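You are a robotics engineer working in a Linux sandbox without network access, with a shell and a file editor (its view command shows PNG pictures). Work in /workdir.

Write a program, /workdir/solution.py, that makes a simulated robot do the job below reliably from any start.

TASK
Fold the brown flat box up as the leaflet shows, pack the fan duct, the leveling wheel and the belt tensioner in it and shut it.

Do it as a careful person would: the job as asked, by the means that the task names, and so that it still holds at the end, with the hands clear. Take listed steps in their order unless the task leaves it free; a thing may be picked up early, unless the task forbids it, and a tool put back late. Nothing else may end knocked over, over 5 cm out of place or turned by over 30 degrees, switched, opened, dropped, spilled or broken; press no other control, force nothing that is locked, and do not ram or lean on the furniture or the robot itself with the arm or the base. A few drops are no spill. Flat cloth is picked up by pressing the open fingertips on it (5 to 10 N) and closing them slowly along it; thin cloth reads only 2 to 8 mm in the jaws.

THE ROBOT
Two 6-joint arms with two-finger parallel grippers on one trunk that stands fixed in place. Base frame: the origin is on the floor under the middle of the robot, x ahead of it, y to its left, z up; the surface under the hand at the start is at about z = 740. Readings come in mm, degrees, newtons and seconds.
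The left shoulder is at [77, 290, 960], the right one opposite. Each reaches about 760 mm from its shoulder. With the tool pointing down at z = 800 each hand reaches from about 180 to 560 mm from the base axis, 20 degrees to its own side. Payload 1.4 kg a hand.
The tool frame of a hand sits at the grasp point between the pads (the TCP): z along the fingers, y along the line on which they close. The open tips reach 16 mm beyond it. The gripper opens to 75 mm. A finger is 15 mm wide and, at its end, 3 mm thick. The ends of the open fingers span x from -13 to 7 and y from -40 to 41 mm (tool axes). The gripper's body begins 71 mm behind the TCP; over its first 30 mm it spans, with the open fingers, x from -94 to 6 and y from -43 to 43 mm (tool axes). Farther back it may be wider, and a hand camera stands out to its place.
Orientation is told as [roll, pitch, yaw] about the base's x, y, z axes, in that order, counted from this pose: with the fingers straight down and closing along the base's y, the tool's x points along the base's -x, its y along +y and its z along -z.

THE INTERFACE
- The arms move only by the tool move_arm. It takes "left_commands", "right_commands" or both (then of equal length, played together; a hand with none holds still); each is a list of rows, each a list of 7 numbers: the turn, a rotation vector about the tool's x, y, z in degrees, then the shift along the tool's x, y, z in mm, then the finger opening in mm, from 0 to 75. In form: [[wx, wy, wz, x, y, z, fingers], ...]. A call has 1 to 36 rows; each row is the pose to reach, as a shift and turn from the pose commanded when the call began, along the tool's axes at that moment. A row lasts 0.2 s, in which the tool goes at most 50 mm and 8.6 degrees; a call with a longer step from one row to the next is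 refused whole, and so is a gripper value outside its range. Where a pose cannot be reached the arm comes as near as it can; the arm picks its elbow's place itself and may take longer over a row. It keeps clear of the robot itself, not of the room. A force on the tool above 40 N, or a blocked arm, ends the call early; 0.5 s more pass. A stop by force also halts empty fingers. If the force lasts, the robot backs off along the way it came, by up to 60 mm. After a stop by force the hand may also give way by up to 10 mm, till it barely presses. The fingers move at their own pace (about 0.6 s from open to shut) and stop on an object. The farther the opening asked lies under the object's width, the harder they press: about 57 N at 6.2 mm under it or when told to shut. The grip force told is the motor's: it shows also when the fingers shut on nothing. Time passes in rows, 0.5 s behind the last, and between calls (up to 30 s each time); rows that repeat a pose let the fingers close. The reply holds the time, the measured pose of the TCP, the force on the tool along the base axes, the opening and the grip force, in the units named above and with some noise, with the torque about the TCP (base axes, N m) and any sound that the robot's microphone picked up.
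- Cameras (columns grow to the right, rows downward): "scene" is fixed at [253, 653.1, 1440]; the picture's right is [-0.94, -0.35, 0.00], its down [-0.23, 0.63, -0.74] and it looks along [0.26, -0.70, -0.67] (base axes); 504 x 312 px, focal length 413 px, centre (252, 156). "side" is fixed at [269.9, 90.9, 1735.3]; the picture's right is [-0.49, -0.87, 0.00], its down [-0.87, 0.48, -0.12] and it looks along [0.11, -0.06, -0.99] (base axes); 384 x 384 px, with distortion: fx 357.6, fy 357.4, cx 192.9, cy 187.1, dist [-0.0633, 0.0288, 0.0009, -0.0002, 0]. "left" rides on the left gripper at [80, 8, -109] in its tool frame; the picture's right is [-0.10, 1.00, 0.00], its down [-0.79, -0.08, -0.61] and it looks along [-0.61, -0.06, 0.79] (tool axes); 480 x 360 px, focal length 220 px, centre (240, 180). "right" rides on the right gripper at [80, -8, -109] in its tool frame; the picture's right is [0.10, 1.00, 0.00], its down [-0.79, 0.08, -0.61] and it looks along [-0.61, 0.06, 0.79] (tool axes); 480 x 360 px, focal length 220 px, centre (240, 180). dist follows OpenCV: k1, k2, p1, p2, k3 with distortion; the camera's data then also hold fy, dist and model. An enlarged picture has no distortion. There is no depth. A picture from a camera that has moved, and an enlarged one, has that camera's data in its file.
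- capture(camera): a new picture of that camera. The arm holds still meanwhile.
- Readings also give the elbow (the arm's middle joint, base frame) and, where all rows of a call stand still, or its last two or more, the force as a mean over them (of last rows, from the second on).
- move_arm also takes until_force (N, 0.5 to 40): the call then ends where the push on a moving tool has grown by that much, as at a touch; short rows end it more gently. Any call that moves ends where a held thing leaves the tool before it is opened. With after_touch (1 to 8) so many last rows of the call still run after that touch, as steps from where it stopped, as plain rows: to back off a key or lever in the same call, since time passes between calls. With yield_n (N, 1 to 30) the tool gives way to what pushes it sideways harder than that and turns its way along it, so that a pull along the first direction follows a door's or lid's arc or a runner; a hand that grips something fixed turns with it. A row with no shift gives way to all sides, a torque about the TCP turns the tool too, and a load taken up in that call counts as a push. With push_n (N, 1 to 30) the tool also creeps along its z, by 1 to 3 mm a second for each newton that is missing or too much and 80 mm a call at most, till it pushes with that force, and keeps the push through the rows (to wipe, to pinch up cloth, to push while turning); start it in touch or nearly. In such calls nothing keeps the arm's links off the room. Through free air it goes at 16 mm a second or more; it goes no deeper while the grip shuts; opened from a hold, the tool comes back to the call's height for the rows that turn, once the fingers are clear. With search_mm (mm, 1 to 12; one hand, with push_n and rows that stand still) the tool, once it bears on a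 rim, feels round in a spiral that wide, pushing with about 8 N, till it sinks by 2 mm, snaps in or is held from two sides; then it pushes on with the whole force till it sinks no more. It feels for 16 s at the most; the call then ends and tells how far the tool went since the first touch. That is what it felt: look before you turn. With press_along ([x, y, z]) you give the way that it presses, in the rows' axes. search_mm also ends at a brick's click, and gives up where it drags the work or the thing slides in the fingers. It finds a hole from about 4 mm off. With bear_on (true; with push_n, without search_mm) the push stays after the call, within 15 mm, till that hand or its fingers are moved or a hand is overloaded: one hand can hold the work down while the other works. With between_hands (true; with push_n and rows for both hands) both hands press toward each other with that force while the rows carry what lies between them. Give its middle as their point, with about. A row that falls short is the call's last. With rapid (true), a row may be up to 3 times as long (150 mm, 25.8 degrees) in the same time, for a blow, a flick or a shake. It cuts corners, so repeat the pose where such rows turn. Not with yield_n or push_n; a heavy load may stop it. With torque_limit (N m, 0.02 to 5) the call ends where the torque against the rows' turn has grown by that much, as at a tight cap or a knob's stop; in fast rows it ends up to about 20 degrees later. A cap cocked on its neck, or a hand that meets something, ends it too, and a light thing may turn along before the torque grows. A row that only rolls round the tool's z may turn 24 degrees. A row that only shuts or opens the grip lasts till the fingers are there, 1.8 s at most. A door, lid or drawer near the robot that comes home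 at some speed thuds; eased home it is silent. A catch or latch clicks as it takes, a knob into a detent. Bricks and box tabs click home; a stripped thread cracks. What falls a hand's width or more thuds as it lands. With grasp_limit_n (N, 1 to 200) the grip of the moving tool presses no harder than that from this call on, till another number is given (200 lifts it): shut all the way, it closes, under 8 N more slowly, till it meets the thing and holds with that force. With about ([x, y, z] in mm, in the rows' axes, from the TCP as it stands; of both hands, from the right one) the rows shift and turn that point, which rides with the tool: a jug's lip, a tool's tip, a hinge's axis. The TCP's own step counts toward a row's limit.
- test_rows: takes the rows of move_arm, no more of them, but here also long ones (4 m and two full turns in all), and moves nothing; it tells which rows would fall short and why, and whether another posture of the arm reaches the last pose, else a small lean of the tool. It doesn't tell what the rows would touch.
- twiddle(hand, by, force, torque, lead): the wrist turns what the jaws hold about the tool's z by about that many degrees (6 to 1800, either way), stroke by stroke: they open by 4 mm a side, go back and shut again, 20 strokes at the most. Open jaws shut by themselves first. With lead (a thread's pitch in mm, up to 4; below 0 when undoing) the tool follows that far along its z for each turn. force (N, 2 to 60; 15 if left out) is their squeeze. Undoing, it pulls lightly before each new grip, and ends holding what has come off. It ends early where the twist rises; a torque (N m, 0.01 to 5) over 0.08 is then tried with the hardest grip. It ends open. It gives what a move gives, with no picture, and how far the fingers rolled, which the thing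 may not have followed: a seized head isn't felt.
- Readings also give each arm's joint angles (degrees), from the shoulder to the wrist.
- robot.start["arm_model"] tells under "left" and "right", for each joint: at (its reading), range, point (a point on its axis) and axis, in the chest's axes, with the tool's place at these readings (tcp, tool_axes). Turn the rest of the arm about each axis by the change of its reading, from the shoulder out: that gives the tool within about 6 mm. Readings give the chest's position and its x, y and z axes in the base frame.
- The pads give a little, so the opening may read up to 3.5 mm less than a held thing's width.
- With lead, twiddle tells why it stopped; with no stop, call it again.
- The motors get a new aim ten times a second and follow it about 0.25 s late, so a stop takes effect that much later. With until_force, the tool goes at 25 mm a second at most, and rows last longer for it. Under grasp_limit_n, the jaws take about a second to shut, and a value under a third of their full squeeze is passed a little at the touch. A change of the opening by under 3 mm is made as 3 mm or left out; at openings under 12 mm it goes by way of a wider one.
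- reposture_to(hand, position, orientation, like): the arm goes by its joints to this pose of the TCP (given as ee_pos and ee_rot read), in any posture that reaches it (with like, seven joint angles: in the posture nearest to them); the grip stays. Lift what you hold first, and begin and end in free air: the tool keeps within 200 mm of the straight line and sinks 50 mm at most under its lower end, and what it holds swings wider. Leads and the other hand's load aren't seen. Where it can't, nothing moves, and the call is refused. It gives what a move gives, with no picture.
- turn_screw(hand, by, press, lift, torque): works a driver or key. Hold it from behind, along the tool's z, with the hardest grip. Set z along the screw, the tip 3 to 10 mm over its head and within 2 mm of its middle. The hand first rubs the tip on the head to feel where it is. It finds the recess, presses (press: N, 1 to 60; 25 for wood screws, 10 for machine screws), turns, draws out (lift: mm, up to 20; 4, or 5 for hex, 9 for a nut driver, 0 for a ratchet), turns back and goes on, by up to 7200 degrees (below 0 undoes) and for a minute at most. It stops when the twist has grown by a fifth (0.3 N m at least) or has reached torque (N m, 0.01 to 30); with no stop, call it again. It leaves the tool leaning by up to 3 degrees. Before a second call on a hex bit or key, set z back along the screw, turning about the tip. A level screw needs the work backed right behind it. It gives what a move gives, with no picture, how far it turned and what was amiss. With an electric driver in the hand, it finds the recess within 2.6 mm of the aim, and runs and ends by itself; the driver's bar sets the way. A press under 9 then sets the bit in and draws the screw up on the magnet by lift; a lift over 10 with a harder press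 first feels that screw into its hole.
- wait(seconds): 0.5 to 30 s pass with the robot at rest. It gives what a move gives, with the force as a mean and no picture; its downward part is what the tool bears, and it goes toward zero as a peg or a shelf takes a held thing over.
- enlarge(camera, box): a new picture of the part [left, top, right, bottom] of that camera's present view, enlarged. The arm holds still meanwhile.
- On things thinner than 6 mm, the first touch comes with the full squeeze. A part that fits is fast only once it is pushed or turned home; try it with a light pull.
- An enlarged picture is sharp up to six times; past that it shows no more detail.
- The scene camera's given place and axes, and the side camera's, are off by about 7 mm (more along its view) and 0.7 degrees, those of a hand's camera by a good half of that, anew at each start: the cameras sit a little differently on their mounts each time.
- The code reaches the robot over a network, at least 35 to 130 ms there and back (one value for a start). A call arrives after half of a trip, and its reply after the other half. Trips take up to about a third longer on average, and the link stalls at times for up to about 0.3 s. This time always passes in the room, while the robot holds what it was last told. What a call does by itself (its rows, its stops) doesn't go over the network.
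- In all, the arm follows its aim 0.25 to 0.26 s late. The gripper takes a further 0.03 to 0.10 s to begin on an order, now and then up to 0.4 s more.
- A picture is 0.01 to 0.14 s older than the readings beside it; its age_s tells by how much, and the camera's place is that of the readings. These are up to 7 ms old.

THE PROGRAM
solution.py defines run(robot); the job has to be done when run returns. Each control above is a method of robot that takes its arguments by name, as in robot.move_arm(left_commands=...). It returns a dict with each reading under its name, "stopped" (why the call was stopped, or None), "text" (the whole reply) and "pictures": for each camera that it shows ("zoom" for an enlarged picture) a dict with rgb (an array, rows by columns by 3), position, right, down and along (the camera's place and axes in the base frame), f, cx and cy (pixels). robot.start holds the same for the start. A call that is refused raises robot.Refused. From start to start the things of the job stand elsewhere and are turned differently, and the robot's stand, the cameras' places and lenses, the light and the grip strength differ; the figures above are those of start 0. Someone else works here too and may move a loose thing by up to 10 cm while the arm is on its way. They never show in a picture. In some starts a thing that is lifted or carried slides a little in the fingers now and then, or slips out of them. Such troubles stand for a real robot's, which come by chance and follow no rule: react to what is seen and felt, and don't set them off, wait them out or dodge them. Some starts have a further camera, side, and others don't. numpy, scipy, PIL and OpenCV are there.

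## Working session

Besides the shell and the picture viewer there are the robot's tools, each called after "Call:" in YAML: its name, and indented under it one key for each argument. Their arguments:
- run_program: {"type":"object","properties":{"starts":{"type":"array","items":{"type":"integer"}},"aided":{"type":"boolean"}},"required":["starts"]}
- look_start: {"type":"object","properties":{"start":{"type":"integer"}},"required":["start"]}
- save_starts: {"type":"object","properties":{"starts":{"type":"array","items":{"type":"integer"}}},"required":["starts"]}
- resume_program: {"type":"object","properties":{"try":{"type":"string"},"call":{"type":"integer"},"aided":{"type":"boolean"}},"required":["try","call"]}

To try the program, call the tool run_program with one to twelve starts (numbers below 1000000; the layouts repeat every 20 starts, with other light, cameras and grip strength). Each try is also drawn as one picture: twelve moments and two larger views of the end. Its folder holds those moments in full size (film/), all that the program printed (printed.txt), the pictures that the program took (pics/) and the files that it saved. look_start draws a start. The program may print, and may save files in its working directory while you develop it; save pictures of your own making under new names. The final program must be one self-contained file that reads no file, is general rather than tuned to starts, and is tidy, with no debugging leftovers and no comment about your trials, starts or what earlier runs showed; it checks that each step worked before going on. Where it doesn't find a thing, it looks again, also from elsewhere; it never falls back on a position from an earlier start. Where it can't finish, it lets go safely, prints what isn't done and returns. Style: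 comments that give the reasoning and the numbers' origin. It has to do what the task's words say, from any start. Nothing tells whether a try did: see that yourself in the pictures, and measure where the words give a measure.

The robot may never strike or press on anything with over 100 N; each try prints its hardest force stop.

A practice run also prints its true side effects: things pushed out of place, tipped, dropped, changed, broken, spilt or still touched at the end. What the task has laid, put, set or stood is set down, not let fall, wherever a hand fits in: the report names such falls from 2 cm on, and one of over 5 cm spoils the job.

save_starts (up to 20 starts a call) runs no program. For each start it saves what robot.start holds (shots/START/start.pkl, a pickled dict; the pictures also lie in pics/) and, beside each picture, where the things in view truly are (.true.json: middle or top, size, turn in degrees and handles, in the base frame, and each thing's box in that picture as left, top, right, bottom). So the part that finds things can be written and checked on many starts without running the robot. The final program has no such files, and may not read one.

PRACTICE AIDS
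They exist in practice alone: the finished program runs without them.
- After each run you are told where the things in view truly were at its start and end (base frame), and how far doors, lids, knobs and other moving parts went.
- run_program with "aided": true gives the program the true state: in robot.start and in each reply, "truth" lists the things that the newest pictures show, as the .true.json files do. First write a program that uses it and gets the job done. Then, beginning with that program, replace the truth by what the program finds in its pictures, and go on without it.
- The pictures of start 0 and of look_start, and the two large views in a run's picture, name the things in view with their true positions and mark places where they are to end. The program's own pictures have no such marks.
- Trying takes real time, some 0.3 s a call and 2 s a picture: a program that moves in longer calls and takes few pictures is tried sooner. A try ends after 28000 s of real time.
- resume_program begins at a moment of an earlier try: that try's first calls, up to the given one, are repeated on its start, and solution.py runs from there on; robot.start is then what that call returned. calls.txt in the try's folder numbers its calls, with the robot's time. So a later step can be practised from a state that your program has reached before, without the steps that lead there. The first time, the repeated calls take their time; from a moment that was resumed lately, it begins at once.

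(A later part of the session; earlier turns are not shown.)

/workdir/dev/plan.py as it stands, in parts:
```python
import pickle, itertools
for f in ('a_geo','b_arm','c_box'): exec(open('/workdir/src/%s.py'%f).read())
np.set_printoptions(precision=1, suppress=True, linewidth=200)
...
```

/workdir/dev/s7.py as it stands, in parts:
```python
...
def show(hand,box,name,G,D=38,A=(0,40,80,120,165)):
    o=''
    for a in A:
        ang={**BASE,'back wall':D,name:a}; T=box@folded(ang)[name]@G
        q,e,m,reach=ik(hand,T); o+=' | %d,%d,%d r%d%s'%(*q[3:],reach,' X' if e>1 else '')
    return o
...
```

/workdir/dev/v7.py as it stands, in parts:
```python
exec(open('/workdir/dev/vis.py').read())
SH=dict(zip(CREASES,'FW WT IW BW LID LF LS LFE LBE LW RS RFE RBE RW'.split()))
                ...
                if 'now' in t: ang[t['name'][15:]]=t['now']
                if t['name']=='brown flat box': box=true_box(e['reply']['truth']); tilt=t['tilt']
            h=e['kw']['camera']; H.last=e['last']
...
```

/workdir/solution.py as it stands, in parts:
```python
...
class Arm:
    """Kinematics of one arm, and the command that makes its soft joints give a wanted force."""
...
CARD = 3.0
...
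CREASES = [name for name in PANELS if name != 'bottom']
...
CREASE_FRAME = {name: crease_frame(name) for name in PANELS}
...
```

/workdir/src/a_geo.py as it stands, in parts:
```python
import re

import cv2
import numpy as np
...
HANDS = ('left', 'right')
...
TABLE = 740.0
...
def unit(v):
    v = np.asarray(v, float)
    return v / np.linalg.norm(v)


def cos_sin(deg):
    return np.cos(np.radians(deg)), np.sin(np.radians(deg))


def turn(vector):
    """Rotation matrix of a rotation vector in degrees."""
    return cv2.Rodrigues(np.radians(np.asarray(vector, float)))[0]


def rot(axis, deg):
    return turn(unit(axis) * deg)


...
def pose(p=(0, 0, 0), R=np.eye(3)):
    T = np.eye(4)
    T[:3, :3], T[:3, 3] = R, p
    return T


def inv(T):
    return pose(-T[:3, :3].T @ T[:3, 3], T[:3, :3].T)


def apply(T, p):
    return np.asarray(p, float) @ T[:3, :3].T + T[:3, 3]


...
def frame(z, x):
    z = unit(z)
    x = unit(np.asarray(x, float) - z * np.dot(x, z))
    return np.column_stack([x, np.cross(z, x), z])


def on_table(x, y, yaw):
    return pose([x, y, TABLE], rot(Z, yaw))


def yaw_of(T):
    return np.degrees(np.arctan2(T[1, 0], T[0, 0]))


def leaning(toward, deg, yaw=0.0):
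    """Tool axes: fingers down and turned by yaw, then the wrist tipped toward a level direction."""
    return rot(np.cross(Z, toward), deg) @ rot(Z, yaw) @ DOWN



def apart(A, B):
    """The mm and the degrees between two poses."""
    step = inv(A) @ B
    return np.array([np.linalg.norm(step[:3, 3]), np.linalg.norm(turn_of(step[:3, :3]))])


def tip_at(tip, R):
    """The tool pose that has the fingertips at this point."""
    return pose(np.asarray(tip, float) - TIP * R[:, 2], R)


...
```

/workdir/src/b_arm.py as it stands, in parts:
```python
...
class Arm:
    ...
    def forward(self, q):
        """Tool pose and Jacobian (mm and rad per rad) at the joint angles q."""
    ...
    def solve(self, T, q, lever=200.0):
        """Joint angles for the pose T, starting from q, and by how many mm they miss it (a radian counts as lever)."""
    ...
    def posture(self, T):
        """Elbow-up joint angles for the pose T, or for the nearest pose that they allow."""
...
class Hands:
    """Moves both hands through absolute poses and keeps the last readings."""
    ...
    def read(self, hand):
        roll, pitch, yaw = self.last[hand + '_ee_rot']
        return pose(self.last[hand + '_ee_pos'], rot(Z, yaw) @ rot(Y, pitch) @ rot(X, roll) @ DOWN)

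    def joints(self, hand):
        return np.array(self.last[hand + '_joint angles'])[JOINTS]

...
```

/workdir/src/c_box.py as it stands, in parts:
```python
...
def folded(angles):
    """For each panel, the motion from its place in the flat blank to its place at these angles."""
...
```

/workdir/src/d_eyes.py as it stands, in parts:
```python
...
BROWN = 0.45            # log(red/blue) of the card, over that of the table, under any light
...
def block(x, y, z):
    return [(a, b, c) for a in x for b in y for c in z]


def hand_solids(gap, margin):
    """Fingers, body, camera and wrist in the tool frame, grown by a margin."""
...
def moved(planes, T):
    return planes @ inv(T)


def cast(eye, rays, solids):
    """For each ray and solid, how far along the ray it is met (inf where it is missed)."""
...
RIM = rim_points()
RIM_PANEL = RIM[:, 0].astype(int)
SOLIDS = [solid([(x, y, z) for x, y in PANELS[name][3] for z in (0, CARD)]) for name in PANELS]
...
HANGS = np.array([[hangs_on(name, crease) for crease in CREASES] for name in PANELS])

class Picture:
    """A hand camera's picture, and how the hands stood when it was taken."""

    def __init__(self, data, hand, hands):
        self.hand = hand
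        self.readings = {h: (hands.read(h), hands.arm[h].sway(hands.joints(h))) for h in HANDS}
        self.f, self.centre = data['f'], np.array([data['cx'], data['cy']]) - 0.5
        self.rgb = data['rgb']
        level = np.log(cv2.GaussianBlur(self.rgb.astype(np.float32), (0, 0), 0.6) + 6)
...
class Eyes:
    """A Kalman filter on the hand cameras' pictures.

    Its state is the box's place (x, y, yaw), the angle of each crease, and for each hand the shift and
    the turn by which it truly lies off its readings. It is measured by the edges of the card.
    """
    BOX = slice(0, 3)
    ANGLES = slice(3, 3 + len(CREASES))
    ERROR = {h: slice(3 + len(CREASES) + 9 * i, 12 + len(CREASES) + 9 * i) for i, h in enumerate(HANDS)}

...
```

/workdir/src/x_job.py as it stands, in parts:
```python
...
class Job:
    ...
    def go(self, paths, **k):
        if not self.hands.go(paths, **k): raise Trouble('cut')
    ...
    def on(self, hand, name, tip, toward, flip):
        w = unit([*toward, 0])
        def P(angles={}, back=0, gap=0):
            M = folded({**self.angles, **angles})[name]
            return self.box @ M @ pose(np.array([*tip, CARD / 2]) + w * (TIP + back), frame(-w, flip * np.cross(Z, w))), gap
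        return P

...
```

```bash
cd /workdir; python3 - <<'E'
p='/workdir/src/d_eyes.py'; s=open(p).read()
head=s[:s.index('class Picture:')].lstrip('\n')
head='\n\n'+head
new='''def camera_pose(data):
    return pose(data['position'], frame(data['along'], data['right']))


def table_colour(data):
    """The table's log colour. It fills most of a first picture, and no large thing there is richer in blue."""
    pixels = np.log(cv2.blur(data['rgb'], (5, 5)).reshape(-1, 3) + 6.0)
    return np.median(pixels[pixels[:, 2] > np.percentile(pixels[:, 2], 70)], axis=0)


class Picture:
    """A hand camera's picture in log colours over the table's, and how the hands stood when it was taken."""

    def __init__(self, data, hand, hands, mount, white):
        self.hand, self.rgb = hand, data['rgb']
        self.f, self.centre = data['f'], np.array([data['cx'], data['cy']]) - 0.5
        self.readings = {h: (camera_pose(data) @ inv(mount) if h == hand else hands.read(h),
                             hands.arm[h].sway(hands.joints(h))) for h in HANDS}
        self.level = np.log(cv2.GaussianBlur(np.float32(self.rgb), (0, 0), 0.6) + 6) - np.float32(white)
        self.light = self.level[..., 1]
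        self.brown = self.level[..., 0] - self.level[..., 2]
        self.solids = {h: hand_solids(hands.gap(h), 3 if h == hand else 12) for h in HANDS}
        del self.solids[hand][3:]       # a camera sees neither itself nor its wrist

    def project(self, camera, points):
        p = apply(inv(camera), points)
        return self.centre + self.f * p[..., :2] / np.maximum(p[..., 2:], 1), p[..., 2]

    def rays(self, camera, pixels):
        """Directions through the pixels, of unit length along the camera's axis."""
        return np.c_[(pixels - self.centre) / self.f, np.ones(len(pixels))] @ camera[:3, :3].T

    def ground(self, camera, pixels, height):
        """The points at this height over the table that the pixels show."""
        rays = self.rays(camera, pixels)
        return camera[:3, 3] + rays * (TABLE + height - camera[2, 3]) / np.minimum(rays[:, 2:], -0.01)

    def holds(self, pixels, margin):
        return ((pixels > margin) & (pixels < np.array(self.light.shape[::-1]) - 1 - margin)).all(-1)


def steps_along(image, pixels, normals, reach):
    """By how much the image falls, from 2 pixels before to 2 pixels after, at each half pixel of each normal."""
    way = np.arange(-reach, reach + 0.25, 0.5)[None, :, None] * normals[:, None]
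    profiles = sum(cv2.remap(image, np.float32((pixels + aside * normals[:, ::-1] * [1, -1])[:, None] + way), None,
                             cv2.INTER_LINEAR, borderMode=cv2.BORDER_REPLICATE) for aside in (-2, 0, 2))
    kernel = np.float32([[1, 1, 1, 1, 0, -1, -1, -1, -1]]) / 12
    return cv2.filter2D(profiles, -1, kernel, borderType=cv2.BORDER_REPLICATE)


def edge_offsets(picture, pixels, normals, outline, reach):
    """How far along each normal the nearest fitting edge lies (inf: none within reach).

    The card's outline is a fall in brown; an edge in front of more card is only a change of light.
    """
    if not len(pixels):
        return np.zeros(0)
    brown = steps_along(picture.brown, pixels, normals, reach + 3) / (0.4 * BROWN)
    light = np.abs(steps_along(picture.light, pixels, normals, reach + 3)) / 0.15
    strength = np.where(outline[:, None], brown, light)
    before, here, after = strength[:, 5:-7], strength[:, 6:-6], strength[:, 7:-5]
    places = np.arange(-reach, reach + 0.25, 0.5) + (after - before) / np.maximum(2 * here - before - after, 1e-6) / 4
    places[(here < 1) | (here < before) | (here <= after)] = np.inf
    return places[np.arange(len(places)), np.abs(places).argmin(1)]


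def renewed(belief, indices, values, doubts):
    """A belief (state, covariance) in which these entries start afresh."""
    state, spread = belief[0].copy(), belief[1].copy()
    state[indices] = values
    spread[indices] = spread[:, indices] = 0
    spread[indices, indices] = np.square(doubts)
    return state, spread


Fit = namedtuple('Fit', 'score found share surprise belief')


class Eyes:
    """A Kalman filter on the card's edges in the hand cameras' pictures.

    Its state is the box's place (x, y, yaw), the angle of each crease, and for each hand the errors by which
    it truly lies off its readings (see Arm.sway). So a look also tells how to put a finger where it is meant.
    """
    BOX = np.arange(3)
    ANGLE = {name: 3 + k for k, name in enumerate(CREASES)}
    ERROR = {h: 3 + len(CREASES) + 15 * i + np.arange(15) for i, h in enumerate(HANDS)}

    def __init__(self, robot, hands):
        self.robot, self.hands = robot, hands
        self.state = np.zeros(self.ERROR['right'][-1] + 1)
        self.spread = np.diag(np.r_[[0.3] * (3 + len(CREASES)), [1, 1, 1.5, 4, 3, 3, 10, 8, 5, *[0.5] * 6] * 2] ** 2)
        self.locked, self.pictures = set(), {}
        first = robot.start['pictures']
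        self.white = {h: table_colour(first[h]) for h in HANDS}
        self.given_mount = {h: inv(hands.read(h)) @ camera_pose(first[h]) for h in HANDS}
        self.mount = dict(self.given_mount)
        for h in HANDS:
            # Where the hands start, their errors all but cancel at the TCP (to some 4 mm).
            own, shift = np.ix_(self.ERROR[h], self.ERROR[h]), hands.arm[h].sway(hands.joints(h))[:3]
            self.spread[own] = np.linalg.inv(np.linalg.inv(self.spread[own]) + shift.T @ shift / 4 ** 2)

    def box(self):
        return on_table(*self.state[self.BOX])

    def angles(self):
        return {name: self.state[k] for name, k in self.ANGLE.items()}

    def expect(self, indices, values, doubts):
        self.state, self.spread = renewed((self.state, self.spread), indices, values, doubts)

    def true(self, hand, reading, state):
        T, sway = reading
        error = sway @ state[self.ERROR[hand]]
        return pose(T[:3, 3] + error[:3], turn(error[3:]) @ T[:3, :3])

    def tool(self, hand):
        """Where the tool truly is."""
        return self.true(hand, (self.hands.read(hand), self.hands.arm[hand].sway(self.hands.joints(hand))), self.state)

    def reading_for(self, hand, T):
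        """What the arm must read for the tool to be truly at T."""
        arm, reading = self.hands.arm[hand], T
        for _ in range(2):
            error = arm.sway(arm.posture(reading)) @ self.state[self.ERROR[hand]]
            reading = pose(T[:3, 3] - error[:3], turn(-error[3:]) @ T[:3, :3])
        return reading

    def camera(self, picture, state):
        return self.true(picture.hand, picture.readings[picture.hand], state) @ self.mount[picture.hand]

    def hands_in(self, picture, state):
        return [moved(s, self.true(h, picture.readings[h], state)) for h in HANDS for s in picture.solids[h]]

    def snap(self, hand):
        data = self.robot.capture(camera=hand)['pictures'][hand]
        self.pictures[hand] = Picture(data, hand, self.hands, self.given_mount[hand], self.white[hand])
        return self.pictures[hand]

    def calibrate(self, hand):
        """Shift the camera on its mount so that the wide open fingertips lie where it shows them.

        This needs a bright background; tells whether it had one.
        """
        picture, mount = self.snap(hand), self.given_mount[hand]
        tips, seen = np.array([[6, s * 39.4, 15.5] for s in (1, -1)]), []
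        for left, top in np.int32(picture.project(mount, tips)[0]) - 25:
            window = cv2.resize(picture.rgb[top:top + 50, left:left + 50, 1], None, fx=4, fy=4,
                                interpolation=cv2.INTER_CUBIC)
            dark = window < np.mean(np.percentile(window, (3, 60)))
            labels = cv2.connectedComponents(np.uint8(dark))[1]
            rows, columns = np.nonzero(labels == np.argmax(np.bincount(labels[-1], dark[-1])))
            seen.append([left + (columns[rows < rows.min() + 8].mean() + 0.5) / 4 - 0.5, top + rows.min() / 4 - 0.5])

        def misfit(shift):
            return np.r_[(picture.project(pose(shift) @ mount, tips)[0] - seen).ravel(), shift / 8]
        found = least_squares(misfit, np.zeros(3))
        if found.cost < 5:
            self.mount[hand] = pose(found.x) @ mount
        return found.cost < 5

    def edges(self, picture, state):
        """The card's edges that the picture should show.

        Gives their pixels and normals, whether they are outline, and how each entry of the state shifts them.
        """
        box, camera = on_table(*state[self.BOX]), self.camera(picture, state)
        motions = np.array([box @ M for M in folded({name: state[k] for name, k in self.ANGLE.items()}).values()])
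        M = motions[RIM_PANEL]
        middle = (M[:, :3, :2] @ RIM[:, 1:3, None])[..., 0] + M[:, :3, 3] + M[:, :3, 2] * CARD / 2
        pixels, depth = picture.project(camera, middle)
        keep = picture.holds(pixels, 5) & (depth > 30)
        rim, panel, M, middle = RIM[keep], RIM_PANEL[keep], M[keep], middle[keep]
        outward = (M[:, :3, :2] @ rim[:, 3:, None])[..., 0]
        # The plane through the eye and the edge; its normal points off the card.
        across = np.cross(middle - camera[:3, 3], np.cross(M[:, :3, 2], outward))
        across *= np.sign(np.sum(across * outward, 1, keepdims=True) + 1e-9)
        across /= np.linalg.norm(across @ camera[:3, :2], axis=1, keepdims=True)
        normals = across @ camera[:3, :2]
        # Of the card's two faces, the one that stands out farther makes the edge.
        points = middle + M[:, :3, 2] * CARD / 2 * np.sign(np.sum(across * M[:, :3, 2], 1, keepdims=True))
        pixels, depth = picture.project(camera, points)
        card = [moved(s, T) for s, T in zip(SOLIDS, motions)]
        met = cast(camera[:3, 3], picture.rays(camera, pixels + 2.5 * normals), card + self.hands_in(picture, state))
        met[np.arange(len(panel)), panel] = np.inf
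        behind = met[:, :len(card)].min(1) - depth
        keep = np.isinf(met[:, len(card):]).all(1) & (behind > 10)
        panel, points, across = panel[keep], points[keep], across[keep] * picture.f / depth[keep, None]

        def twist(T):
            return np.radians(np.cross(points - T[:3, 3], across))
        slopes = np.zeros((len(points), len(state)))
        slopes[:, self.BOX] = np.c_[across[:, :2], twist(box)[:, 2]]
        for k, name in enumerate(CREASES):
            C = motions[k + 1] @ CREASE_FRAME[name]
            slopes[:, self.ANGLE[name]] = HANGS[panel, k] * (twist(C) @ -C[:3, 1])
        reading = picture.readings[picture.hand]
        slopes[:, self.ERROR[picture.hand]] = -np.c_[across, twist(self.true(picture.hand, reading, state))] @ reading[1]
        return pixels[keep], normals[keep], np.isinf(behind[keep]), slopes

    def fit(self, pictures, belief):
        """Gauss-Newton steps from a belief, with a narrowing search (pixels) for the edges."""
        state, prior = belief[0], np.linalg.inv(belief[1])
        for reach in (30, 24, 18, 12, 8, 6, 4, 3, 3):
            weight, pull, hits, kinds = prior.copy(), prior @ (belief[0] - state), [], []
            for picture in pictures:
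                pixels, normals, outline, slopes = self.edges(picture, state)
                off = np.minimum(edge_offsets(picture, pixels, normals, outline, reach), 999)
                # Inner edges are easily mistaken for one another, so they count little and only at the end.
                w = np.where(outline, 1, 0.25 * (reach <= 4)) / (1 + (2.5 * off / reach) ** 2) ** 2 / (3 + reach ** 2 / 10)
                weight += (slopes.T * w) @ slopes
                pull += slopes.T @ (w * off)
                hits, kinds = np.r_[hits, np.abs(off) < 2], np.r_[kinds, outline]
            state = state + np.linalg.solve(weight, pull)
        surprise = (state - belief[0]) @ prior @ (state - belief[0])
        score = np.sum(np.where(kinds, 2 * hits - 1, 0.75 * hits - 0.25)) - surprise / 4
        return Fit(score, hits @ kinds, hits @ kinds / max(kinds.sum(), 1), surprise, (state, np.linalg.inv(weight)))

    def best_fit(self, pictures, belief, cases):
        return max((self.fit(pictures, renewed(belief, [self.ANGLE[name] for name in case], list(case.values()), 8))
                    for case in cases), key=lambda fit: fit.score)

    def search(self, pictures, angles, mm, deg):
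        """The places within mm and deg of the last where most card falls on brown and least on the table."""
        motions = np.array(list(folded(angles).values()))[RIM_PANEL[::4]]
        spots = (motions[:, :3, :2] @ (RIM[::4, 1:3] - 5 * RIM[::4, 3:])[..., None])[..., 0] + motions[:, :3, 3]
        steps = np.arange(-mm, mm + 1, 12)
        grid = np.array([(*(self.state[:2] + [a, b]), TABLE) for a in steps for b in steps])
        yaws = self.state[2] + np.arange(-deg, deg, 6)
        votes = np.zeros((len(yaws), len(grid)))
        for picture in pictures:
            card = (picture.brown > BROWN / 2) & (picture.light > -1.2)
            ballot = np.pad(np.where(card, 1, np.where(picture.light > -0.5, -1, 0)), 1)
            camera = self.camera(picture, self.state)
            for k, yaw in enumerate(yaws):
                pixels = picture.project(camera, grid[:, None] + spots @ rot(Z, yaw).T)[0] + 1.5
                column, row = np.clip(pixels, 0, np.array(ballot.shape[::-1]) - 1).astype(int).transpose(2, 0, 1)
                votes[k] += ballot[row, column].sum(1)
        places = []
        for _ in range(3):
            k, i = np.unravel_index(votes.argmax(), votes.shape)
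            places.append([*grid[i, :2], yaws[k]])
            votes[np.ix_(np.abs(yaws - yaws[k]) < 10, np.linalg.norm(grid - grid[i], axis=1) < 30)] = -np.inf
        return places

    def look(self, hands, cases=({},), slack=1.0, stray=(132, 48)):
        """Take pictures and bring the state up to date; tells whether they show the box.

        cases are the angles that the creases just worked on may have, the likeliest first. slack is how far
        (mm) the box may have slid under the hands, and stray how far (mm, degrees) it is sought if it is gone.
        """
        pictures = [self.snap(h) for h in hands]
        drift = np.zeros(len(self.state))
        drift[self.BOX] = slack, slack, slack / 2.5
        for name, k in self.ANGLE.items():
            drift[k] = 0 if name in self.locked else 0.2 + 0.015 * abs(self.state[k])     # folded card creeps
        for h in hands:
            # The errors at the tool come of play and load, and half of them are new at each pose.
            passing = self.ERROR[h][9:]
            self.state[passing] /= 2
            self.spread[passing] /= 2
            self.spread[:, passing] /= 2
            drift[passing] = np.repeat([2.2, 0.45], 3) * (1 + np.linalg.norm(self.hands.last[h + '_force']) / 15)
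        self.spread += np.diag(drift ** 2)
        belief = self.state, self.spread
        best = self.best_fit(pictures, belief, cases)
        if best.share < 0.75 or best.found < 25 or best.surprise > 40:
            places = [self.state[self.BOX]] + self.search(pictures, {**self.angles(), **cases[0]}, *stray)
            others = [self.best_fit(pictures, renewed(belief, self.BOX, place, [15, 15, 6]), cases) for place in places]
            other = max(others, key=lambda fit: fit.score)
            best = other if other.score > best.score + 5 else best
        if best.share < 0.6 or best.found < 25:
            return False
        self.state, self.spread = best.belief
        return True
'''
open(p,'w').write(head+new)
p='/workdir/src/a_geo.py'; s=open(p).read()
s=s.replace("import re\n","import re\nfrom collections import namedtuple\n",1); open(p,'w').write(s)
E
cat > src/e_parts.py <<'E'


# ---------------------------------------------------------------- seeing the parts
# A part is told by its colour (red and blue are log colours over green), and placed by its shape: the corners,
# in mm, of the convex body round it, measured in close pictures. It is gripped at `grip`, which is in that frame,
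# and is set down in the box at `berth`: clear of the walls by 10 mm and more, where the lid's wings and flap go.

Part = namedtuple('Part', 'colour shape grip berth')
PARTS = {
    'fan duct': Part(lambda red, blue: (red < -0.35) & (blue < 0.3),
                     block((-21.5, 3.3), (-23.3, 23.3), (0, 19)) + block((21.5,), (-13, 13), (0, 19)),
                     (-8, 0), (24, 35)),
    'leveling wheel': Part(lambda red, blue: red > 0.55,
                           [(*(22.5 * np.array(cos_sin(a))), z) for a in range(0, 360, 15) for z in (0, 18)],
                           (0, 0), (24, -35)),
    'belt tensioner': Part(lambda red, blue: (red + blue < -0.3) & (red > -0.14) & (blue < -0.43),
                           block((-12, 12), (-27, 27), (0, 18)),
                           (0, 0), (-22, 0)),
}
COMPASS = np.array([cos_sin(a) for a in range(0, 360, 15)])


def within_work(points):
    """Whether points lie on the part of the table that the arms work on."""
    return (points[..., 0] > 180) & (points[..., 0] < 720) & (np.abs(points[..., 1]) < 420)


def find_part(eyes, picture, name):
    """The pose of a part's underside, and whether all of it is in view; None if the picture does not show it."""
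    part, camera = PARTS[name], eyes.camera(picture, eyes.state)
    mask = part.colour(picture.level[..., 0] - picture.light, picture.level[..., 2] - picture.light)
    mask = cv2.medianBlur(np.uint8(mask & (picture.light > -2.2)), 3)
    count, labels = cv2.connectedComponents(cv2.dilate(mask, np.ones((7, 7))))
    blobs = []
    for k in range(1, count):
        pixels = np.argwhere((labels == k) & (mask > 0))[:, ::-1]
        middle = picture.ground(camera, pixels.mean(0, keepdims=True), 15)[0]
        area = len(pixels) * (picture.project(camera, middle)[1] / picture.f) ** 2
        if within_work(middle) and 200 < area < 4000:       # mm2; the parts show 700 to 2300
            blobs.append((area, pixels, middle))
    if not blobs:
        return None
    _, pixels, middle = max(blobs, key=lambda blob: blob[0])
    # The shape is fitted to how far the blob reaches each way, but for the ways in which it may be cut off.
    reach = pixels @ COMPASS.T
    beyond = pixels[reach.argmax(0)] + 3 * COMPASS
    hidden = np.isfinite(cast(camera[:3, 3], picture.rays(camera, beyond), eyes.hands_in(picture, eyes.state))).any(1)
    free = picture.holds(beyond, 1) & ~hidden

    def placed(v):
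        return pose(v[:3], rot(Z, v[3]))

    def misfit(v):
        shown = picture.project(camera, apply(placed(v), part.shape))[0] @ COMPASS.T
        return np.r_[(shown.max(0) - reach.max(0))[free], (v[:3] - [*middle[:2], TABLE + 3]) / [20, 20, 2]]
    fits = [least_squares(misfit, [*middle[:2], TABLE + 3, yaw], loss='soft_l1') for yaw in range(0, 360, 60)]
    return placed(min(fits, key=lambda fit: fit.cost).x), free.mean() > 0.85


def find_tray(eyes, picture, near):
    """Points (x, y) all over the dark tray round this place, as far as the picture shows it."""
    camera = eyes.camera(picture, eyes.state)
    rows, columns = np.mgrid[2:picture.light.shape[0]:4, 2:picture.light.shape[1]:4]
    pixels = np.c_[columns.ravel(), rows.ravel()]
    points = picture.ground(camera, pixels, 5)[:, :2]
    off = np.linalg.norm(points - near, axis=1)
    dark = (picture.light[rows, columns] < -0.65) & (picture.brown[rows, columns] < BROWN / 2)
    dark = dark.ravel() & (off < 200)
    dark &= np.isinf(cast(camera[:3, 3], picture.rays(camera, pixels), eyes.hands_in(picture, eyes.state))).all(1)
    dark = cv2.morphologyEx(np.uint8(dark).reshape(rows.shape), cv2.MORPH_OPEN, np.ones((3, 3)))
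    labels = cv2.connectedComponents(dark)[1].ravel()
    return points[np.isin(labels, labels[(off < 70) & (labels > 0)])]
E
cat > dev/vis.py <<'E'
import pickle, time, sys, json
for f in ('a_geo','b_arm','c_box','d_eyes','e_parts'): exec(compile(open('/workdir/src/%s.py'%f).read(),f,'exec'))
np.set_printoptions(precision=1, suppress=True, linewidth=200)
class Rb:
    def __init__(s,start): s.start=start; s.pics=dict(start['pictures'])
    def capture(s,camera): return dict(pictures=s.pics)
def true_box(things):
    d={t['name']:t for t in things}; t=d['brown flat box']; return np.array([*t['centre'][:2],t['yaw']+90])
def draw(E,p,state,text='',k=1):
    im=cv2.resize(p.rgb,None,fx=k,fy=k,interpolation=cv2.INTER_CUBIC); px,n,o,_=E.edges(p,state); off=edge_offsets(p,px,n,o,3)
    for u,oo,f in zip(px,o,off):
        good=abs(f)<2
        cv2.circle(im,tuple((((u+.5)*k-.5)*16).astype(int)),20,((0,255,0) if oo else (0,200,255)) if good else ((255,0,0) if oo else (255,0,255)),-1,cv2.LINE_AA,4)
    cv2.putText(im,text,(3,im.shape[0]-6),0,.45,(255,255,0),1,cv2.LINE_AA); return im
def mosaic(tiles,out='v/a.png',cols=4):
    tiles=tiles+[tiles[0]*0]*(-len(tiles)%cols)
    cv2.imwrite('/workdir/'+out,np.vstack([np.hstack(tiles[i:i+cols]) for i in range(0,len(tiles),cols)])[...,::-1])
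E
cat > dev/v8.py <<'E'
exec(open('/workdir/dev/vis.py').read())
tiles=[]
for s in range(20):
    S=pickle.load(open(f'shots/{s}/start.pkl','rb')); R=Rb(S); H=Hands(R); E=Eyes(R,H)
    th=json.load(open(f'shots/{s}/pics/000_left.true.json'))['things']; T={t['name']:t for t in th}
    cal=[E.calibrate(h) for h in HANDS]
    E.expect(E.BOX,[400,120,0],[1,1,1]); t=time.time()
    ok=E.look(HANDS,stray=(252,180)); t=time.time()-t
    f=E.fit(list(E.pictures.values()),(E.state,E.spread))
    o='%d %s %s %.1fs %s n%d %.2f'%(s,''.join('+' if c else '-' for c in cal),ok,t,E.state[:3]-true_box(th),f.found,f.share)
    ps=[]
    for n in PARTS:
        o+=' |'
        for h in HANDS:
            r=find_part(E,E.pictures[h],n)
            if r: ps.append(r[0][:2,3]); o+=' %s%s%s'%(h[0],'' if r[1] else '?',np.r_[r[0][:3,3]-[*T[n]['centre'][:2],744],((yaw_of(r[0])-T[n]['yaw']-90+90)%180-90)*(n[0]!='l')].round().astype(int))
    print(o)
    im=np.full((260,260,3),255,np.uint8); c=np.mean(ps,0)
    for h,col in zip(HANDS,((255,0,0),(0,0,255))):
        for p in find_tray(E,E.pictures[h],c): cv2.circle(im,(int(130-(p[1]-c[1])/2),int(130-(p[0]-c[0])/2)),1,col,-1)
    w=T['leveling wheel']; q=apply(on_table(*w['centre'][:2],w['yaw']+90),[(-130,-65,0),(130,-65,0),(130,65,0),(-130,65,0)])
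    cv2.polylines(im,[np.int32(130-(q[:,1::-1]-c[::-1])/2)],True,(0,160,0)); tiles.append(im)
mosaic(tiles,cols=7)
E
python3 dev/v8.py
```

```text
0 ++ True 6.2s [ 1.6 -0.9 -0.4] n301 0.88 | l?[ 0 -3 -1 -9] r[-1 -2  0 -1] | l[ 2 -4 -2  0] r[-1 -4  2  0] | l?[ 2 -1 -1 -5] r[ 2 -3 -3  1]
1 ++ True 5.9s [-1.8 -4.4 -1.7] n172 0.90 | l[-9 -9 -2 -2] | l[-10 -10   0   0] r?[31 52 -1  0] | l[ -6 -19  -6  -1] r[27 38  0 -4]
2 -+ True 6.2s [-4.4  6.   3.1] n223 0.93 | l?[15  7 -2  1] | r?[-30  32  -1   0] | l?[13 12 -1  4] r?[-30  35  -1  -6]
3 -- True 5.5s [-0.8 -0.1 -0.4] n389 0.92 | l[ 2 -3 -3  0] r[ 0 -1 -1  1] | l[ 2 -2 -2  0] r[ 0 -2  0  0] | l?[-1  2 -1  9] r[ 4 -1 -3  1]
4 +- True 5.8s [ 5.5  6.6 -0.3] n301 0.88 | l[ 7  0 -7 -2] r[ 5  5 -6 -4] | l?[ 5  6 -1  0] r[ 2  4 -2  0] | r[ 8  6 -7 -4]
5 +- False 6.7s [ 55. -37.  -6.] n94 0.23 | l[15 -3 -4  3] r[ -1 -20  -2   3] | l[15  2 -1  0] r[ -1 -19  -1   0] | l[19  3 -6  1] r?[ -7 -15  -1 -11]
6 ++ True 6.1s [-0.  -1.8 -0.4] n294 0.89 | l?[-2 -6 -1 61] r[ 0 -4 -1 -1] | l[-2 -4  1  0] r[ 0 -5  0  0] | l[ 1 -7 -3 -2] r[ 1 -3 -3 -1]
7 +- True 5.3s [1.8 3.7 0.4] n370 0.92 | l[ 10  -5 -11   1] r[ 6  2 -2  1] | l?[ 7  5 -1  0] r[6 2 0 0] | r[10  5 -3 -2]
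8 ++ True 5.1s [ 1.4 -1.8  0.5] n200 0.88 | l[ 8 -8 -3  0] r?[-18 -37  -3  -2] | l[ 8 -5 -2  0] r[-18 -32  -9   0] | l?[ 7  1 -1  3] r?[-26 -44  -2  11]
9 ++ True 6.0s [ 0.6  1.5 -0.3] n354 0.90 | l[ 4 -5 -4  2] r[ 3  0 -2  1] | l[ 4 -1 -2  0] r[ 2  0 -1  0] | l?[-2  2 -1  8] r[ 6  2 -4 -3]
10 ++ True 5.6s [-1.2 -2.7  0.3] n281 0.92 | l[  7 -13  -9  -1] r[ 2 -4 -2  1] | l[ 3 -5 -2  0] r[ 1 -4  0  0] | l?[ 2  1 -1  9] r[ 6 -2 -3 -2]
11 +- True 7.2s [ 1.  -5.   0.3] n304 0.83 | l[ 6 -9 -2 -2] r[ 6 -5 -7 -1] | l[ 7 -6  0  0] r[ 7 -4 -5  0] | l?[-3 -5 -1 29] r?[ 7  0 -2 -6]
12 ++ True 7.0s [4.  6.  0.1] n308 0.87 | l[  8  -1 -10   1] r[ 2  6 -4  0] | l[ 8  1 -6  0] r[ 3  4 -2  0] | l?[-1 14 -1 11] r[ 8  6 -5 -3]
13 +- True 5.8s [-2.2  1.2  1.4] n342 0.87 | l[ 6 -1 -2  0] r[ 6  1 -1  0] | l[ 6  1 -1  0] r[6 3 0 0] | l?[ 9  6 -1  2] r[11  5 -2  0]
14 +- True 5.4s [-4.1 -0.4  0.6] n357 0.88 | l[-1 -5 -4 -2] r[-2 -4  1  0] | l?[-2 -2 -1  0] r[-1 -3  1  0] | l?[-19 -13  -1  12] r[ 4 -1 -1  2]
15 +- False 6.7s [82.  6. -4.] n75 0.19 | l[-19   2  -6   0] r[ 2  9 -1  0] | l[-23   7  -5   0] r[ 1 11  0  0] | l[-18  -6 -21   1] r[ 4 12 -3  0]
16 +- True 5.4s [ 0.5  0.5 -0.3] n303 0.89 | l[ 0 -4 -5  1] r[ 1  1 -6  0] | l[ 0 -2 -3  0] r[ 2 -1 -6  0] | l?[ 0  2 -1 -5] r?[ 0  2 -3 -3]
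17 ++ True 6.1s [ 0.2 -7.  -2.9] n207 0.89 | l[ -7 -13  -4   1] r?[ 4 -3 -2  0] | l?[ -9 -14  -1   0] r[ 3 -5 -1  0] | l?[ -4 -24  -1 -66] r?[ 2 -8 -1 -1]
18 ++ True 4.8s [ 0.3 -3.3 -3.2] n197 0.88 | l[-11 -14  -9  -3] | l[ -1 -29 -23   0] r?[-3 -4 -1  0] | l?[-11 -17  -3  -6] r[-1 -2 -6  1]
19 ++ True 6.0s [ 1.3  2.8 -1.2] n356 0.90 | l[ 0 -1 -3 -2] r[-1  2 -2  0] | l[-1 -1 -1  0] r[-2  0  0  0] | l?[-2  1 -1  3] r[ 1  1 -3 -3]
```

View /workdir/v/a.png

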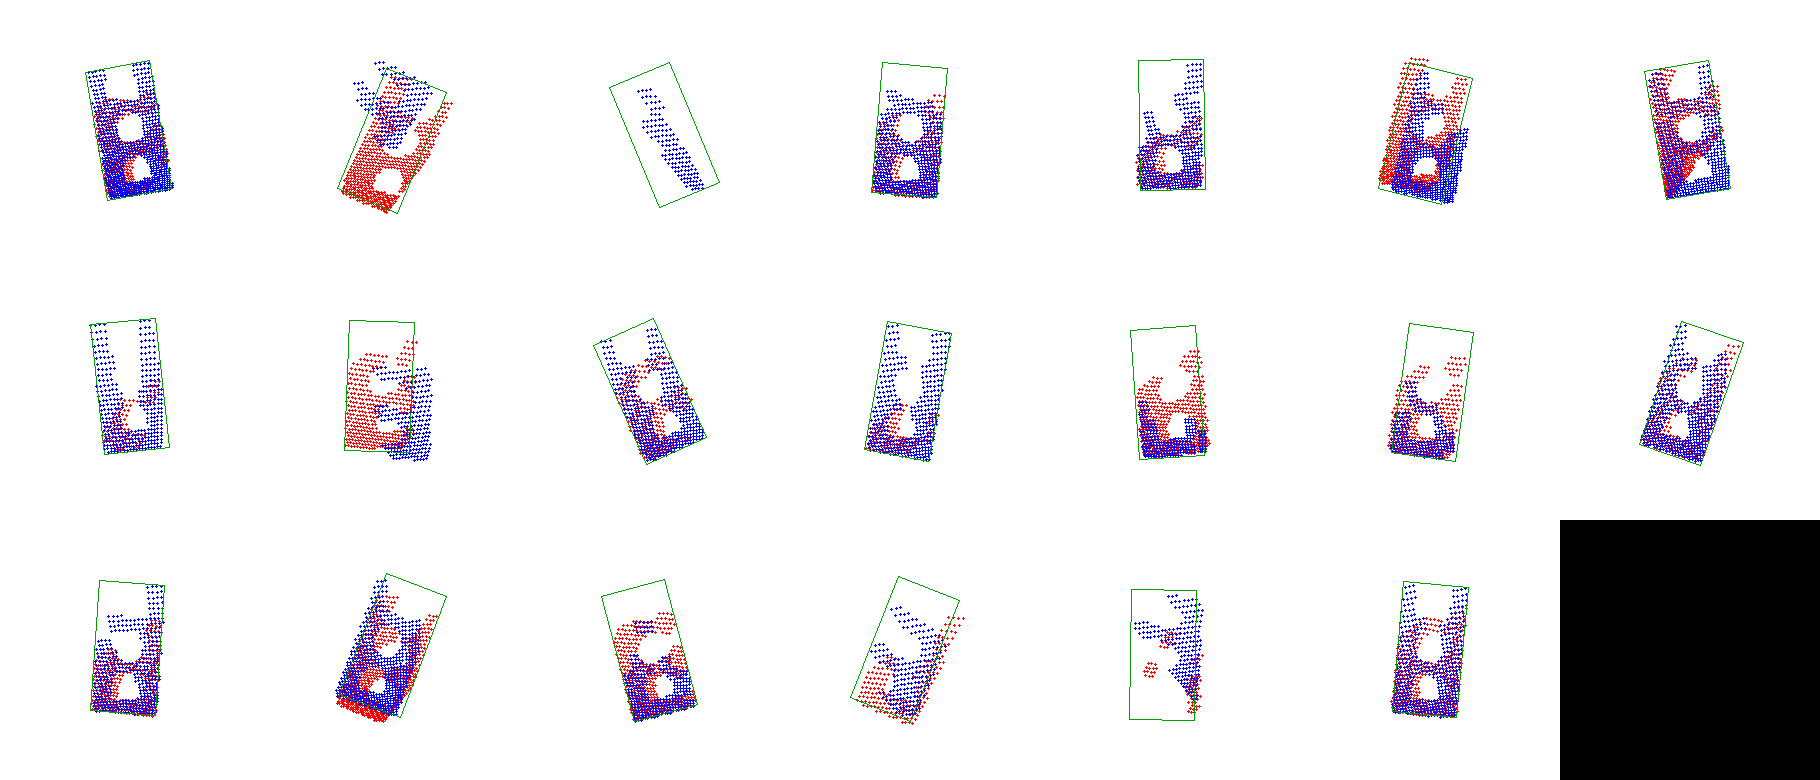

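```bash
cd /workdir; cat > dev/v9.py <<'E'
exec(open('/workdir/dev/vis.py').read())
tiles=[]
for s in (5,15,2,18):
    S=pickle.load(open(f'shots/{s}/start.pkl','rb')); R=Rb(S); H=Hands(R); E=Eyes(R,H)
    th=json.load(open(f'shots/{s}/pics/000_left.true.json'))['things']
    cal=[E.calibrate(h) for h in HANDS]
    E.expect(E.BOX,[400,120,0],[1,1,1]); ps=list(E.pictures.values())
    pl=E.search(ps,{},252,180); print(s,true_box(th),pl)
    for q in pl:
        f=E.fit(ps,renewed((E.state,E.spread),E.BOX,q,[15,15,6])); print('   ',round(f.score),f.found,round(f.share,2),round(f.surprise),f.belief[0][:3])
    for p in ps:
        tiles.append(p.rgb)
        card=(p.brown>BROWN/2)&(p.light>-1.2); im=np.zeros_like(p.rgb); im[...,0]=card*255; im[...,1]=np.clip(255+p.light*200,0,255); im[...,2]=(p.light<-0.65)*255; tiles.append(im)
mosaic([cv2.resize(t,None,fx=.75,fy=.75,interpolation=cv2.INTER_AREA) for t in tiles])
E
python3 dev/v9.py
```

```text
5 [345. 157.   6.] [[np.float64(388.0), np.float64(144.0), np.float64(174.0)], [np.float64(400.0), np.float64(144.0), np.float64(-180.0)], [np.float64(412.0), np.float64(144.0), np.float64(-168.0)]]
    -150 90.0 0.27 9 [402.5 157.2 182.5]
    -146 88.0 0.27 5 [ 410.5  157.6 -177.3]
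    -149 94.0 0.28 10 [ 427.5  160.  -169.3]
15 [318. 114.   4.] [[np.float64(400.0), np.float64(132.0), np.float64(-174.0)], [np.float64(364.0), np.float64(132.0), np.float64(-168.0)], [np.float64(376.0), np.float64(144.0), np.float64(174.0)]]
    -138 95.0 0.29 1 [ 402.5  128.2 -172.1]
    -148 84.0 0.27 2 [ 379.2  132.  -169.2]
    -128 94.0 0.3 5 [390.2 124.4 179.9]
2 [417. 220.  11.] [[np.float64(424.0), np.float64(228.0), np.float64(12.0)], [np.float64(520.0), np.float64(252.0), np.float64(-168.0)], [np.float64(412.0), np.float64(216.0), np.float64(24.0)]]
    202 221.0 0.92 1 [415.4 224.8  12.1]
    -56 86.0 0.38 0 [ 524.   250.6 -165.9]
    204 223.0 0.93 4 [412.7 226.3  14.1]
18 [362. 222. -25.] [[np.float64(364.0), np.float64(216.0), np.float64(-30.0)], [np.float64(448.0), np.float64(168.0), np.float64(150.0)], [np.float64(388.0), np.float64(192.0), np.float64(-42.0)]]
    171 197.0 0.88 1 [362.2 218.8 -28.2]
    -78 63.0 0.31 1 [453.  170.7 149.5]
    -227 34.0 0.12 2 [398.2 187.1 -41.1]
```

View /workdir/v/a.png

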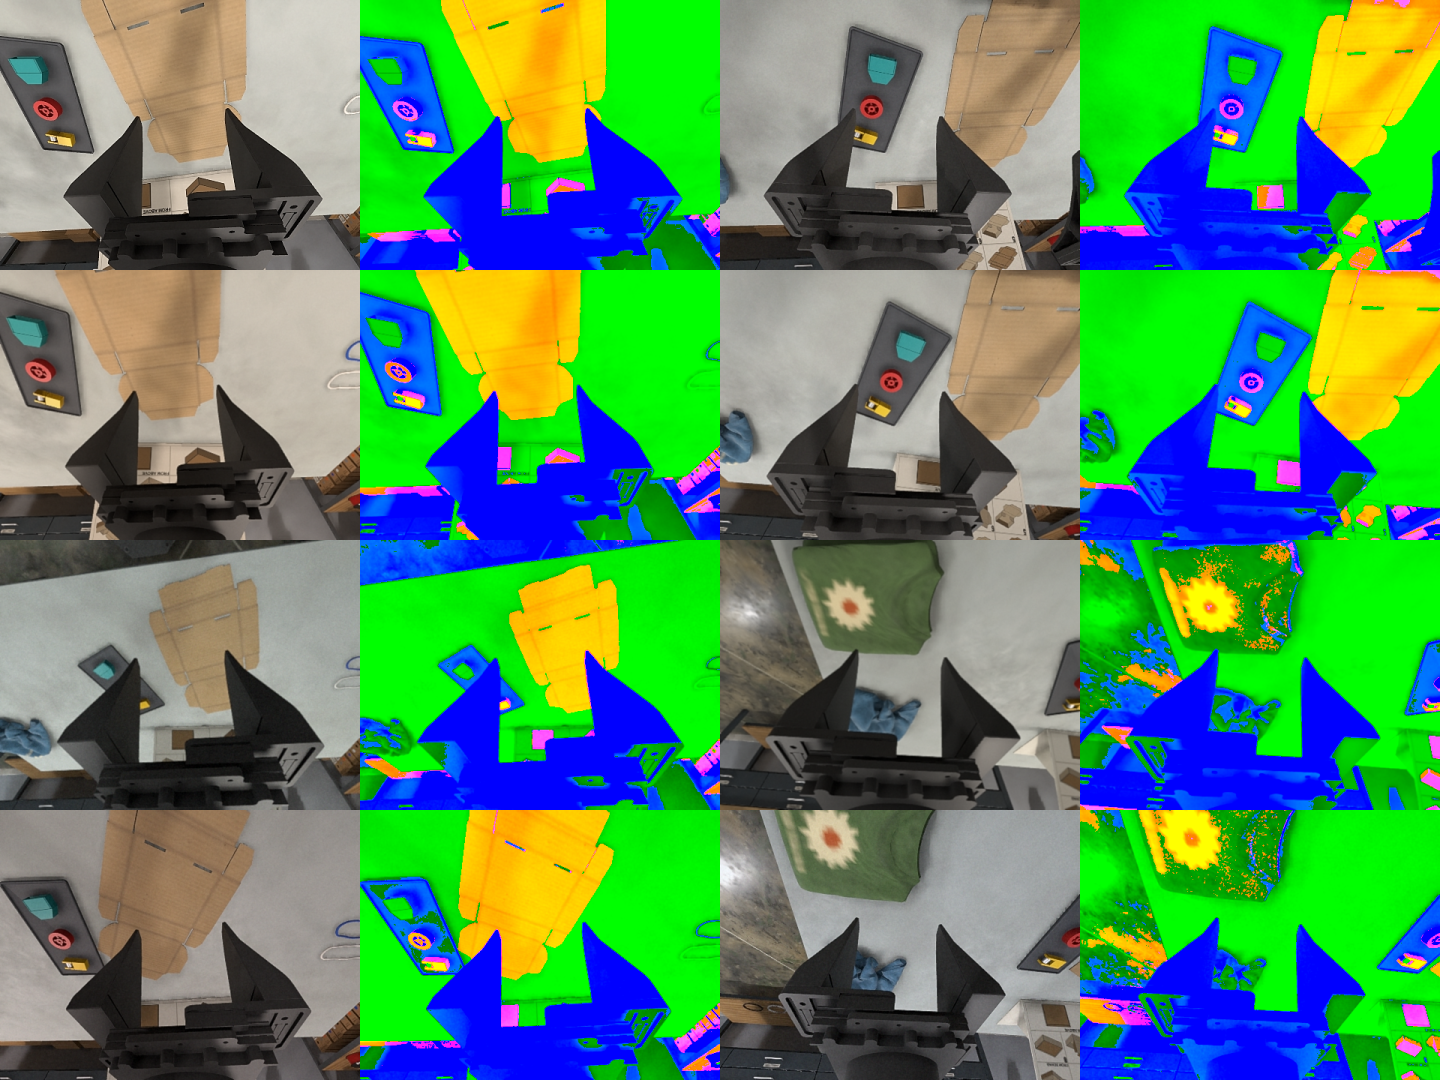

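```bash
cd /workdir; python3 - <<'E'
p='/workdir/src/d_eyes.py'; s=open(p).read()
s=s.replace('''        motions = np.array(list(folded(angles).values()))[RIM_PANEL[::4]]
        spots = (motions[:, :3, :2] @ (RIM[::4, 1:3] - 5 * RIM[::4, 3:])[..., None])[..., 0] + motions[:, :3, 3]''',
'''        motions = np.array(list(folded(angles).values()))[RIM_PANEL[::6]]
        spots = (motions[:, :3, :2] @ (RIM[::6, 1:3] - 8 * RIM[::6, 3:])[..., None])[..., 0] + motions[:, :3, 3]''')
s=s.replace("np.where(picture.light > -0.5, -1, 0)","np.where(picture.light > -0.5, -3, 0)")
s=s.replace("for _ in range(3):\n            k, i","for _ in range(4):\n            k, i")
s=s.replace("votes[np.ix_(np.abs(yaws - yaws[k]) < 10, np.linalg.norm(grid - grid[i], axis=1) < 30)] = -np.inf",
 "alike = np.abs((yaws - yaws[k] + 180) % 360 - 180) < deg / 4, np.linalg.norm(grid - grid[i], axis=1) < mm / 3\n            votes[np.ix_(*alike)] = -np.inf")
open(p,'w').write(s)
p='/workdir/src/e_parts.py'; s=open(p).read()
s=s.replace("< -0.65)","< -0.48)")
open(p,'w').write(s)
E
python3 dev/v8.py | cut -c1-48
```

```text
0 ++ True 4.6s [ 0.8 -0.9 -0.3] n301 0.88 | l?[-
1 ++ True 3.3s [-1.8 -4.4 -1.7] n172 0.90 | l[-9
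2 -+ True 3.4s [-1.4  4.8  1.1] n222 0.93 | l?[ 
3 -- True 3.7s [-2.1 -0.  -0.2] n389 0.92 | l[ 1
4 +- True 3.9s [ 5.5  6.6 -0.3] n301 0.88 | l[ 7
5 +- True 4.1s [-1.3 -3.2  1.5] n297 0.93 | l[ 5
6 ++ True 4.0s [-0.4 -0.5 -0.7] n295 0.90 | l?[-
7 +- True 5.0s [0.9 3.9 0.5] n369 0.91 | l[ 10  
8 ++ True 4.8s [ 1.4 -1.8  0.5] n200 0.88 | l[ 8
9 ++ True 4.6s [ 6.6 -2.8 -1.8] n355 0.90 | l[ 4
10 ++ True 3.7s [-1.6 -1.7  0.5] n281 0.92 | l[ 
11 +- True 3.8s [ 0.1 -4.8  0.5] n304 0.83 | l[ 
12 ++ True 3.7s [ 5.6  5.7 -0.3] n308 0.87 | l[ 
13 +- True 3.6s [-2.2  1.2  1.4] n342 0.87 | l[ 
14 +- True 3.6s [-4.1 -0.4  0.6] n357 0.88 | l[-
15 +- True 3.6s [-1.4  3.1  0.3] n258 0.92 | l[ 
16 +- True 3.6s [-0.4  0.6 -0.2] n303 0.89 | l[ 
17 ++ True 3.3s [ 0.2 -7.  -2.9] n207 0.89 | l[ 
18 ++ True 3.2s [ 0.3 -3.3 -3.2] n197 0.88 | l[-
19 ++ True 3.5s [-0.6  2.4 -0.9] n357 0.91 | l[-
```

```bash
cd /workdir; python3 - <<'E'
import pickle,json,numpy as np
for s in range(20):
    S=pickle.load(open(f'/workdir/shots/{s}/start.pkl','rb'))
    th=[]
    for c in('left','right','scene'): th+=json.load(open(f'/workdir/shots/{s}/pics/000_{c}.true.json'))['things']
    T={t['name']:t for t in th}
    print(s,np.round(S['left_ee_pos']),np.round(S['left_ee_rot']),np.round(S['right_ee_pos']),np.round(S['right_ee_rot']),[ (n,T[n]['centre'],T[n]['size'],T[n]['yaw']) for n in T if 'leaf' in n or 'instr' in n], S['chest position'])
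print([n for n in T if not n.startswith('brown')])
E
```

```text
0 [307. 133. 953.] [ 0. -0. -0.] [ 360. -162.  952.] [ 0.  0. -0.] [] [0.1, 0.1, 960.0]
1 [357. 173. 952.] [-0. -0.  0.] [ 332. -518.  950.] [-1.  0. -0.] [] [0.2, 0.0, 960.0]
2 [ 292.  163. 1021.] [ 0. -0. -0.] [ 366. -472.  949.] [-1. -0. -0.] [] [0.0, -0.2, 959.9]
3 [ 256.   97. 1022.] [ 0. -0.  0.] [ 334. -210.  990.] [ 0.  0. -0.] [] [0.1, -0.0, 960.0]
4 [319.  94. 953.] [-0.  0. -0.] [ 344. -192.  952.] [ 0.  0. -0.] [] [0.0, -0.1, 960.1]
5 [357. 168. 952.] [-0.  0.  0.] [318. -92. 952.] [-0.  1.  0.] [] [0.1, -0.2, 960.0]
6 [357. 168. 952.] [-0.  0.  0.] [ 307. -131.  999.] [-0.  0.  0.] [] [0.1, -0.0, 960.0]
7 [295. 156. 996.] [-0.  0. -0.] [ 309. -123.  953.] [0. 0. 0.] [] [-0.3, 0.2, 960.0]
8 [384. 201. 952.] [0. 0. 0.] [ 335. -515.  954.] [-1. -0. -0.] [] [0.1, 0.0, 959.8]
9 [314. 112. 978.] [-0.  0. -0.] [ 313. -239.  952.] [ 0.  1. -0.] [] [0.1, -0.3, 960.2]
10 [316. 108. 953.] [-1. -0. -0.] [ 334. -211.  952.] [ 0.  0. -0.] [] [0.0, -0.1, 959.9]
11 [336. 206. 952.] [-0.  0. -0.] [322. -85. 952.] [-0.  0.  0.] [] [0.1, 0.1, 959.8]
12 [319.  97. 953.] [ 0.  0. -0.] [ 331. -215.  979.] [ 0. -0. -0.] [] [0.1, 0.1, 960.0]
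13 [ 303.  141. 1015.] [ 0. -0.  0.] [ 311. -120.  953.] [0. 0. 0.] [] [0.0, -0.0, 959.9]
14 [272.  24. 953.] [ 0. -0. -0.] [ 294. -262. 1012.] [ 0.  0. -0.] [] [0.0, -0.1, 960.0]
15 [355. 168. 952.] [ 0.  1. -0.] [ 316. -107.  952.] [-0. -0.  0.] [] [0.0, 0.0, 959.9]
16 [346. 190. 952.] [-0.  0.  0.] [ 315. -109.  953.] [0. 0. 0.] [] [0.0, 0.1, 960.0]
17 [296. 153. 980.] [-0.  0.  0.] [ 328. -522.  953.] [-1.  0. -0.] [] [-0.1, -0.1, 959.9]
18 [336. 247. 952.] [-0.  0.  0.] [ 369. -459.  951.] [-1. -0. -0.] [] [-0.2, -0.0, 959.8]
19 [306. 135. 983.] [ 0. -0. -0.] [ 306. -135.  973.] [ 0. -0. -0.] [] [0.1, 0.0, 959.9]
['fan duct', 'leveling wheel', 'belt tensioner', 'spares tray']
```

```bash
cd /workdir; cat > dev/q2.py <<'E'
exec(open('/workdir/dev/vis.py').read())
S=pickle.load(open('shots/0/start.pkl','rb')); A={h:Arm(S,h) for h in HANDS}
print(A['right'].points, A['right'].range, A['right'].tool[:3,3], A['right'].shoulder)
def need(h,p,z):
    a=A[h]; to=unit(np.r_[a.shoulder[:2]-p,0]); yaw=np.degrees(np.arctan2(-to[1],-to[0]))
    for lean in range(0,70,2):
        T=tip_at([*p,TABLE+z],leaning(to,lean,yaw)); q=a.posture(T)
        if apart(a.forward(q)[0],T)[1]<.3: return lean
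for d in (400,450,500,550,575,600,625,650): print(d,[need('right',np.array([60+d,-300.]),z) for z in (8,70)])
for s in (2,8,17,11,18,16,7):
    T={t['name']:t for t in json.load(open(f'shots/{s}/pics/000_left.true.json'))['things']}
    print(s,[(round(np.linalg.norm(T[n]['centre'][:2]-A['right'].shoulder[:2])),round(np.linalg.norm(T[n]['centre'][:2]-A['left'].shoulder[:2]))) for n in PARTS])
E
python3 dev/q2.py
```

```text
[[  60.  -300.   -40.9]
 [  78.6 -292.6    0. ]
 [ 170.2 -256.   244.9]
 [ 404.2 -162.6  232.4]
 [ 440.8 -147.9  158.4]
 [ 404.1 -162.5  123.1]] [[-146.  171.]
 [ -86.  116.]
 [  24.  173.]
 [ -86.   86.]
 [   4.  176.]
 [-116.  116.]] [ 359.9 -162.1   -7.8] [  60.  -299.9  919.1]
400 [0, 0]
450 [0, 0]
500 [4, 6]
550 [14, 16]
575 [20, 22]
600 [26, 28]
625 [8, 10]
650 [38, 38]
2 [(460, 543), (540, 580), (619, 625)]
8 [(431, 562), (503, 621), (577, 685)]
17 [(437, 558), (493, 632), (555, 706)]
11 [(427, 438), (490, 494), (559, 556)]
18 [(421, 465), (485, 525), (553, 589)]
16 [(383, 493), (459, 531), (537, 579)]
7 [(402, 571), (478, 618), (556, 673)]
```

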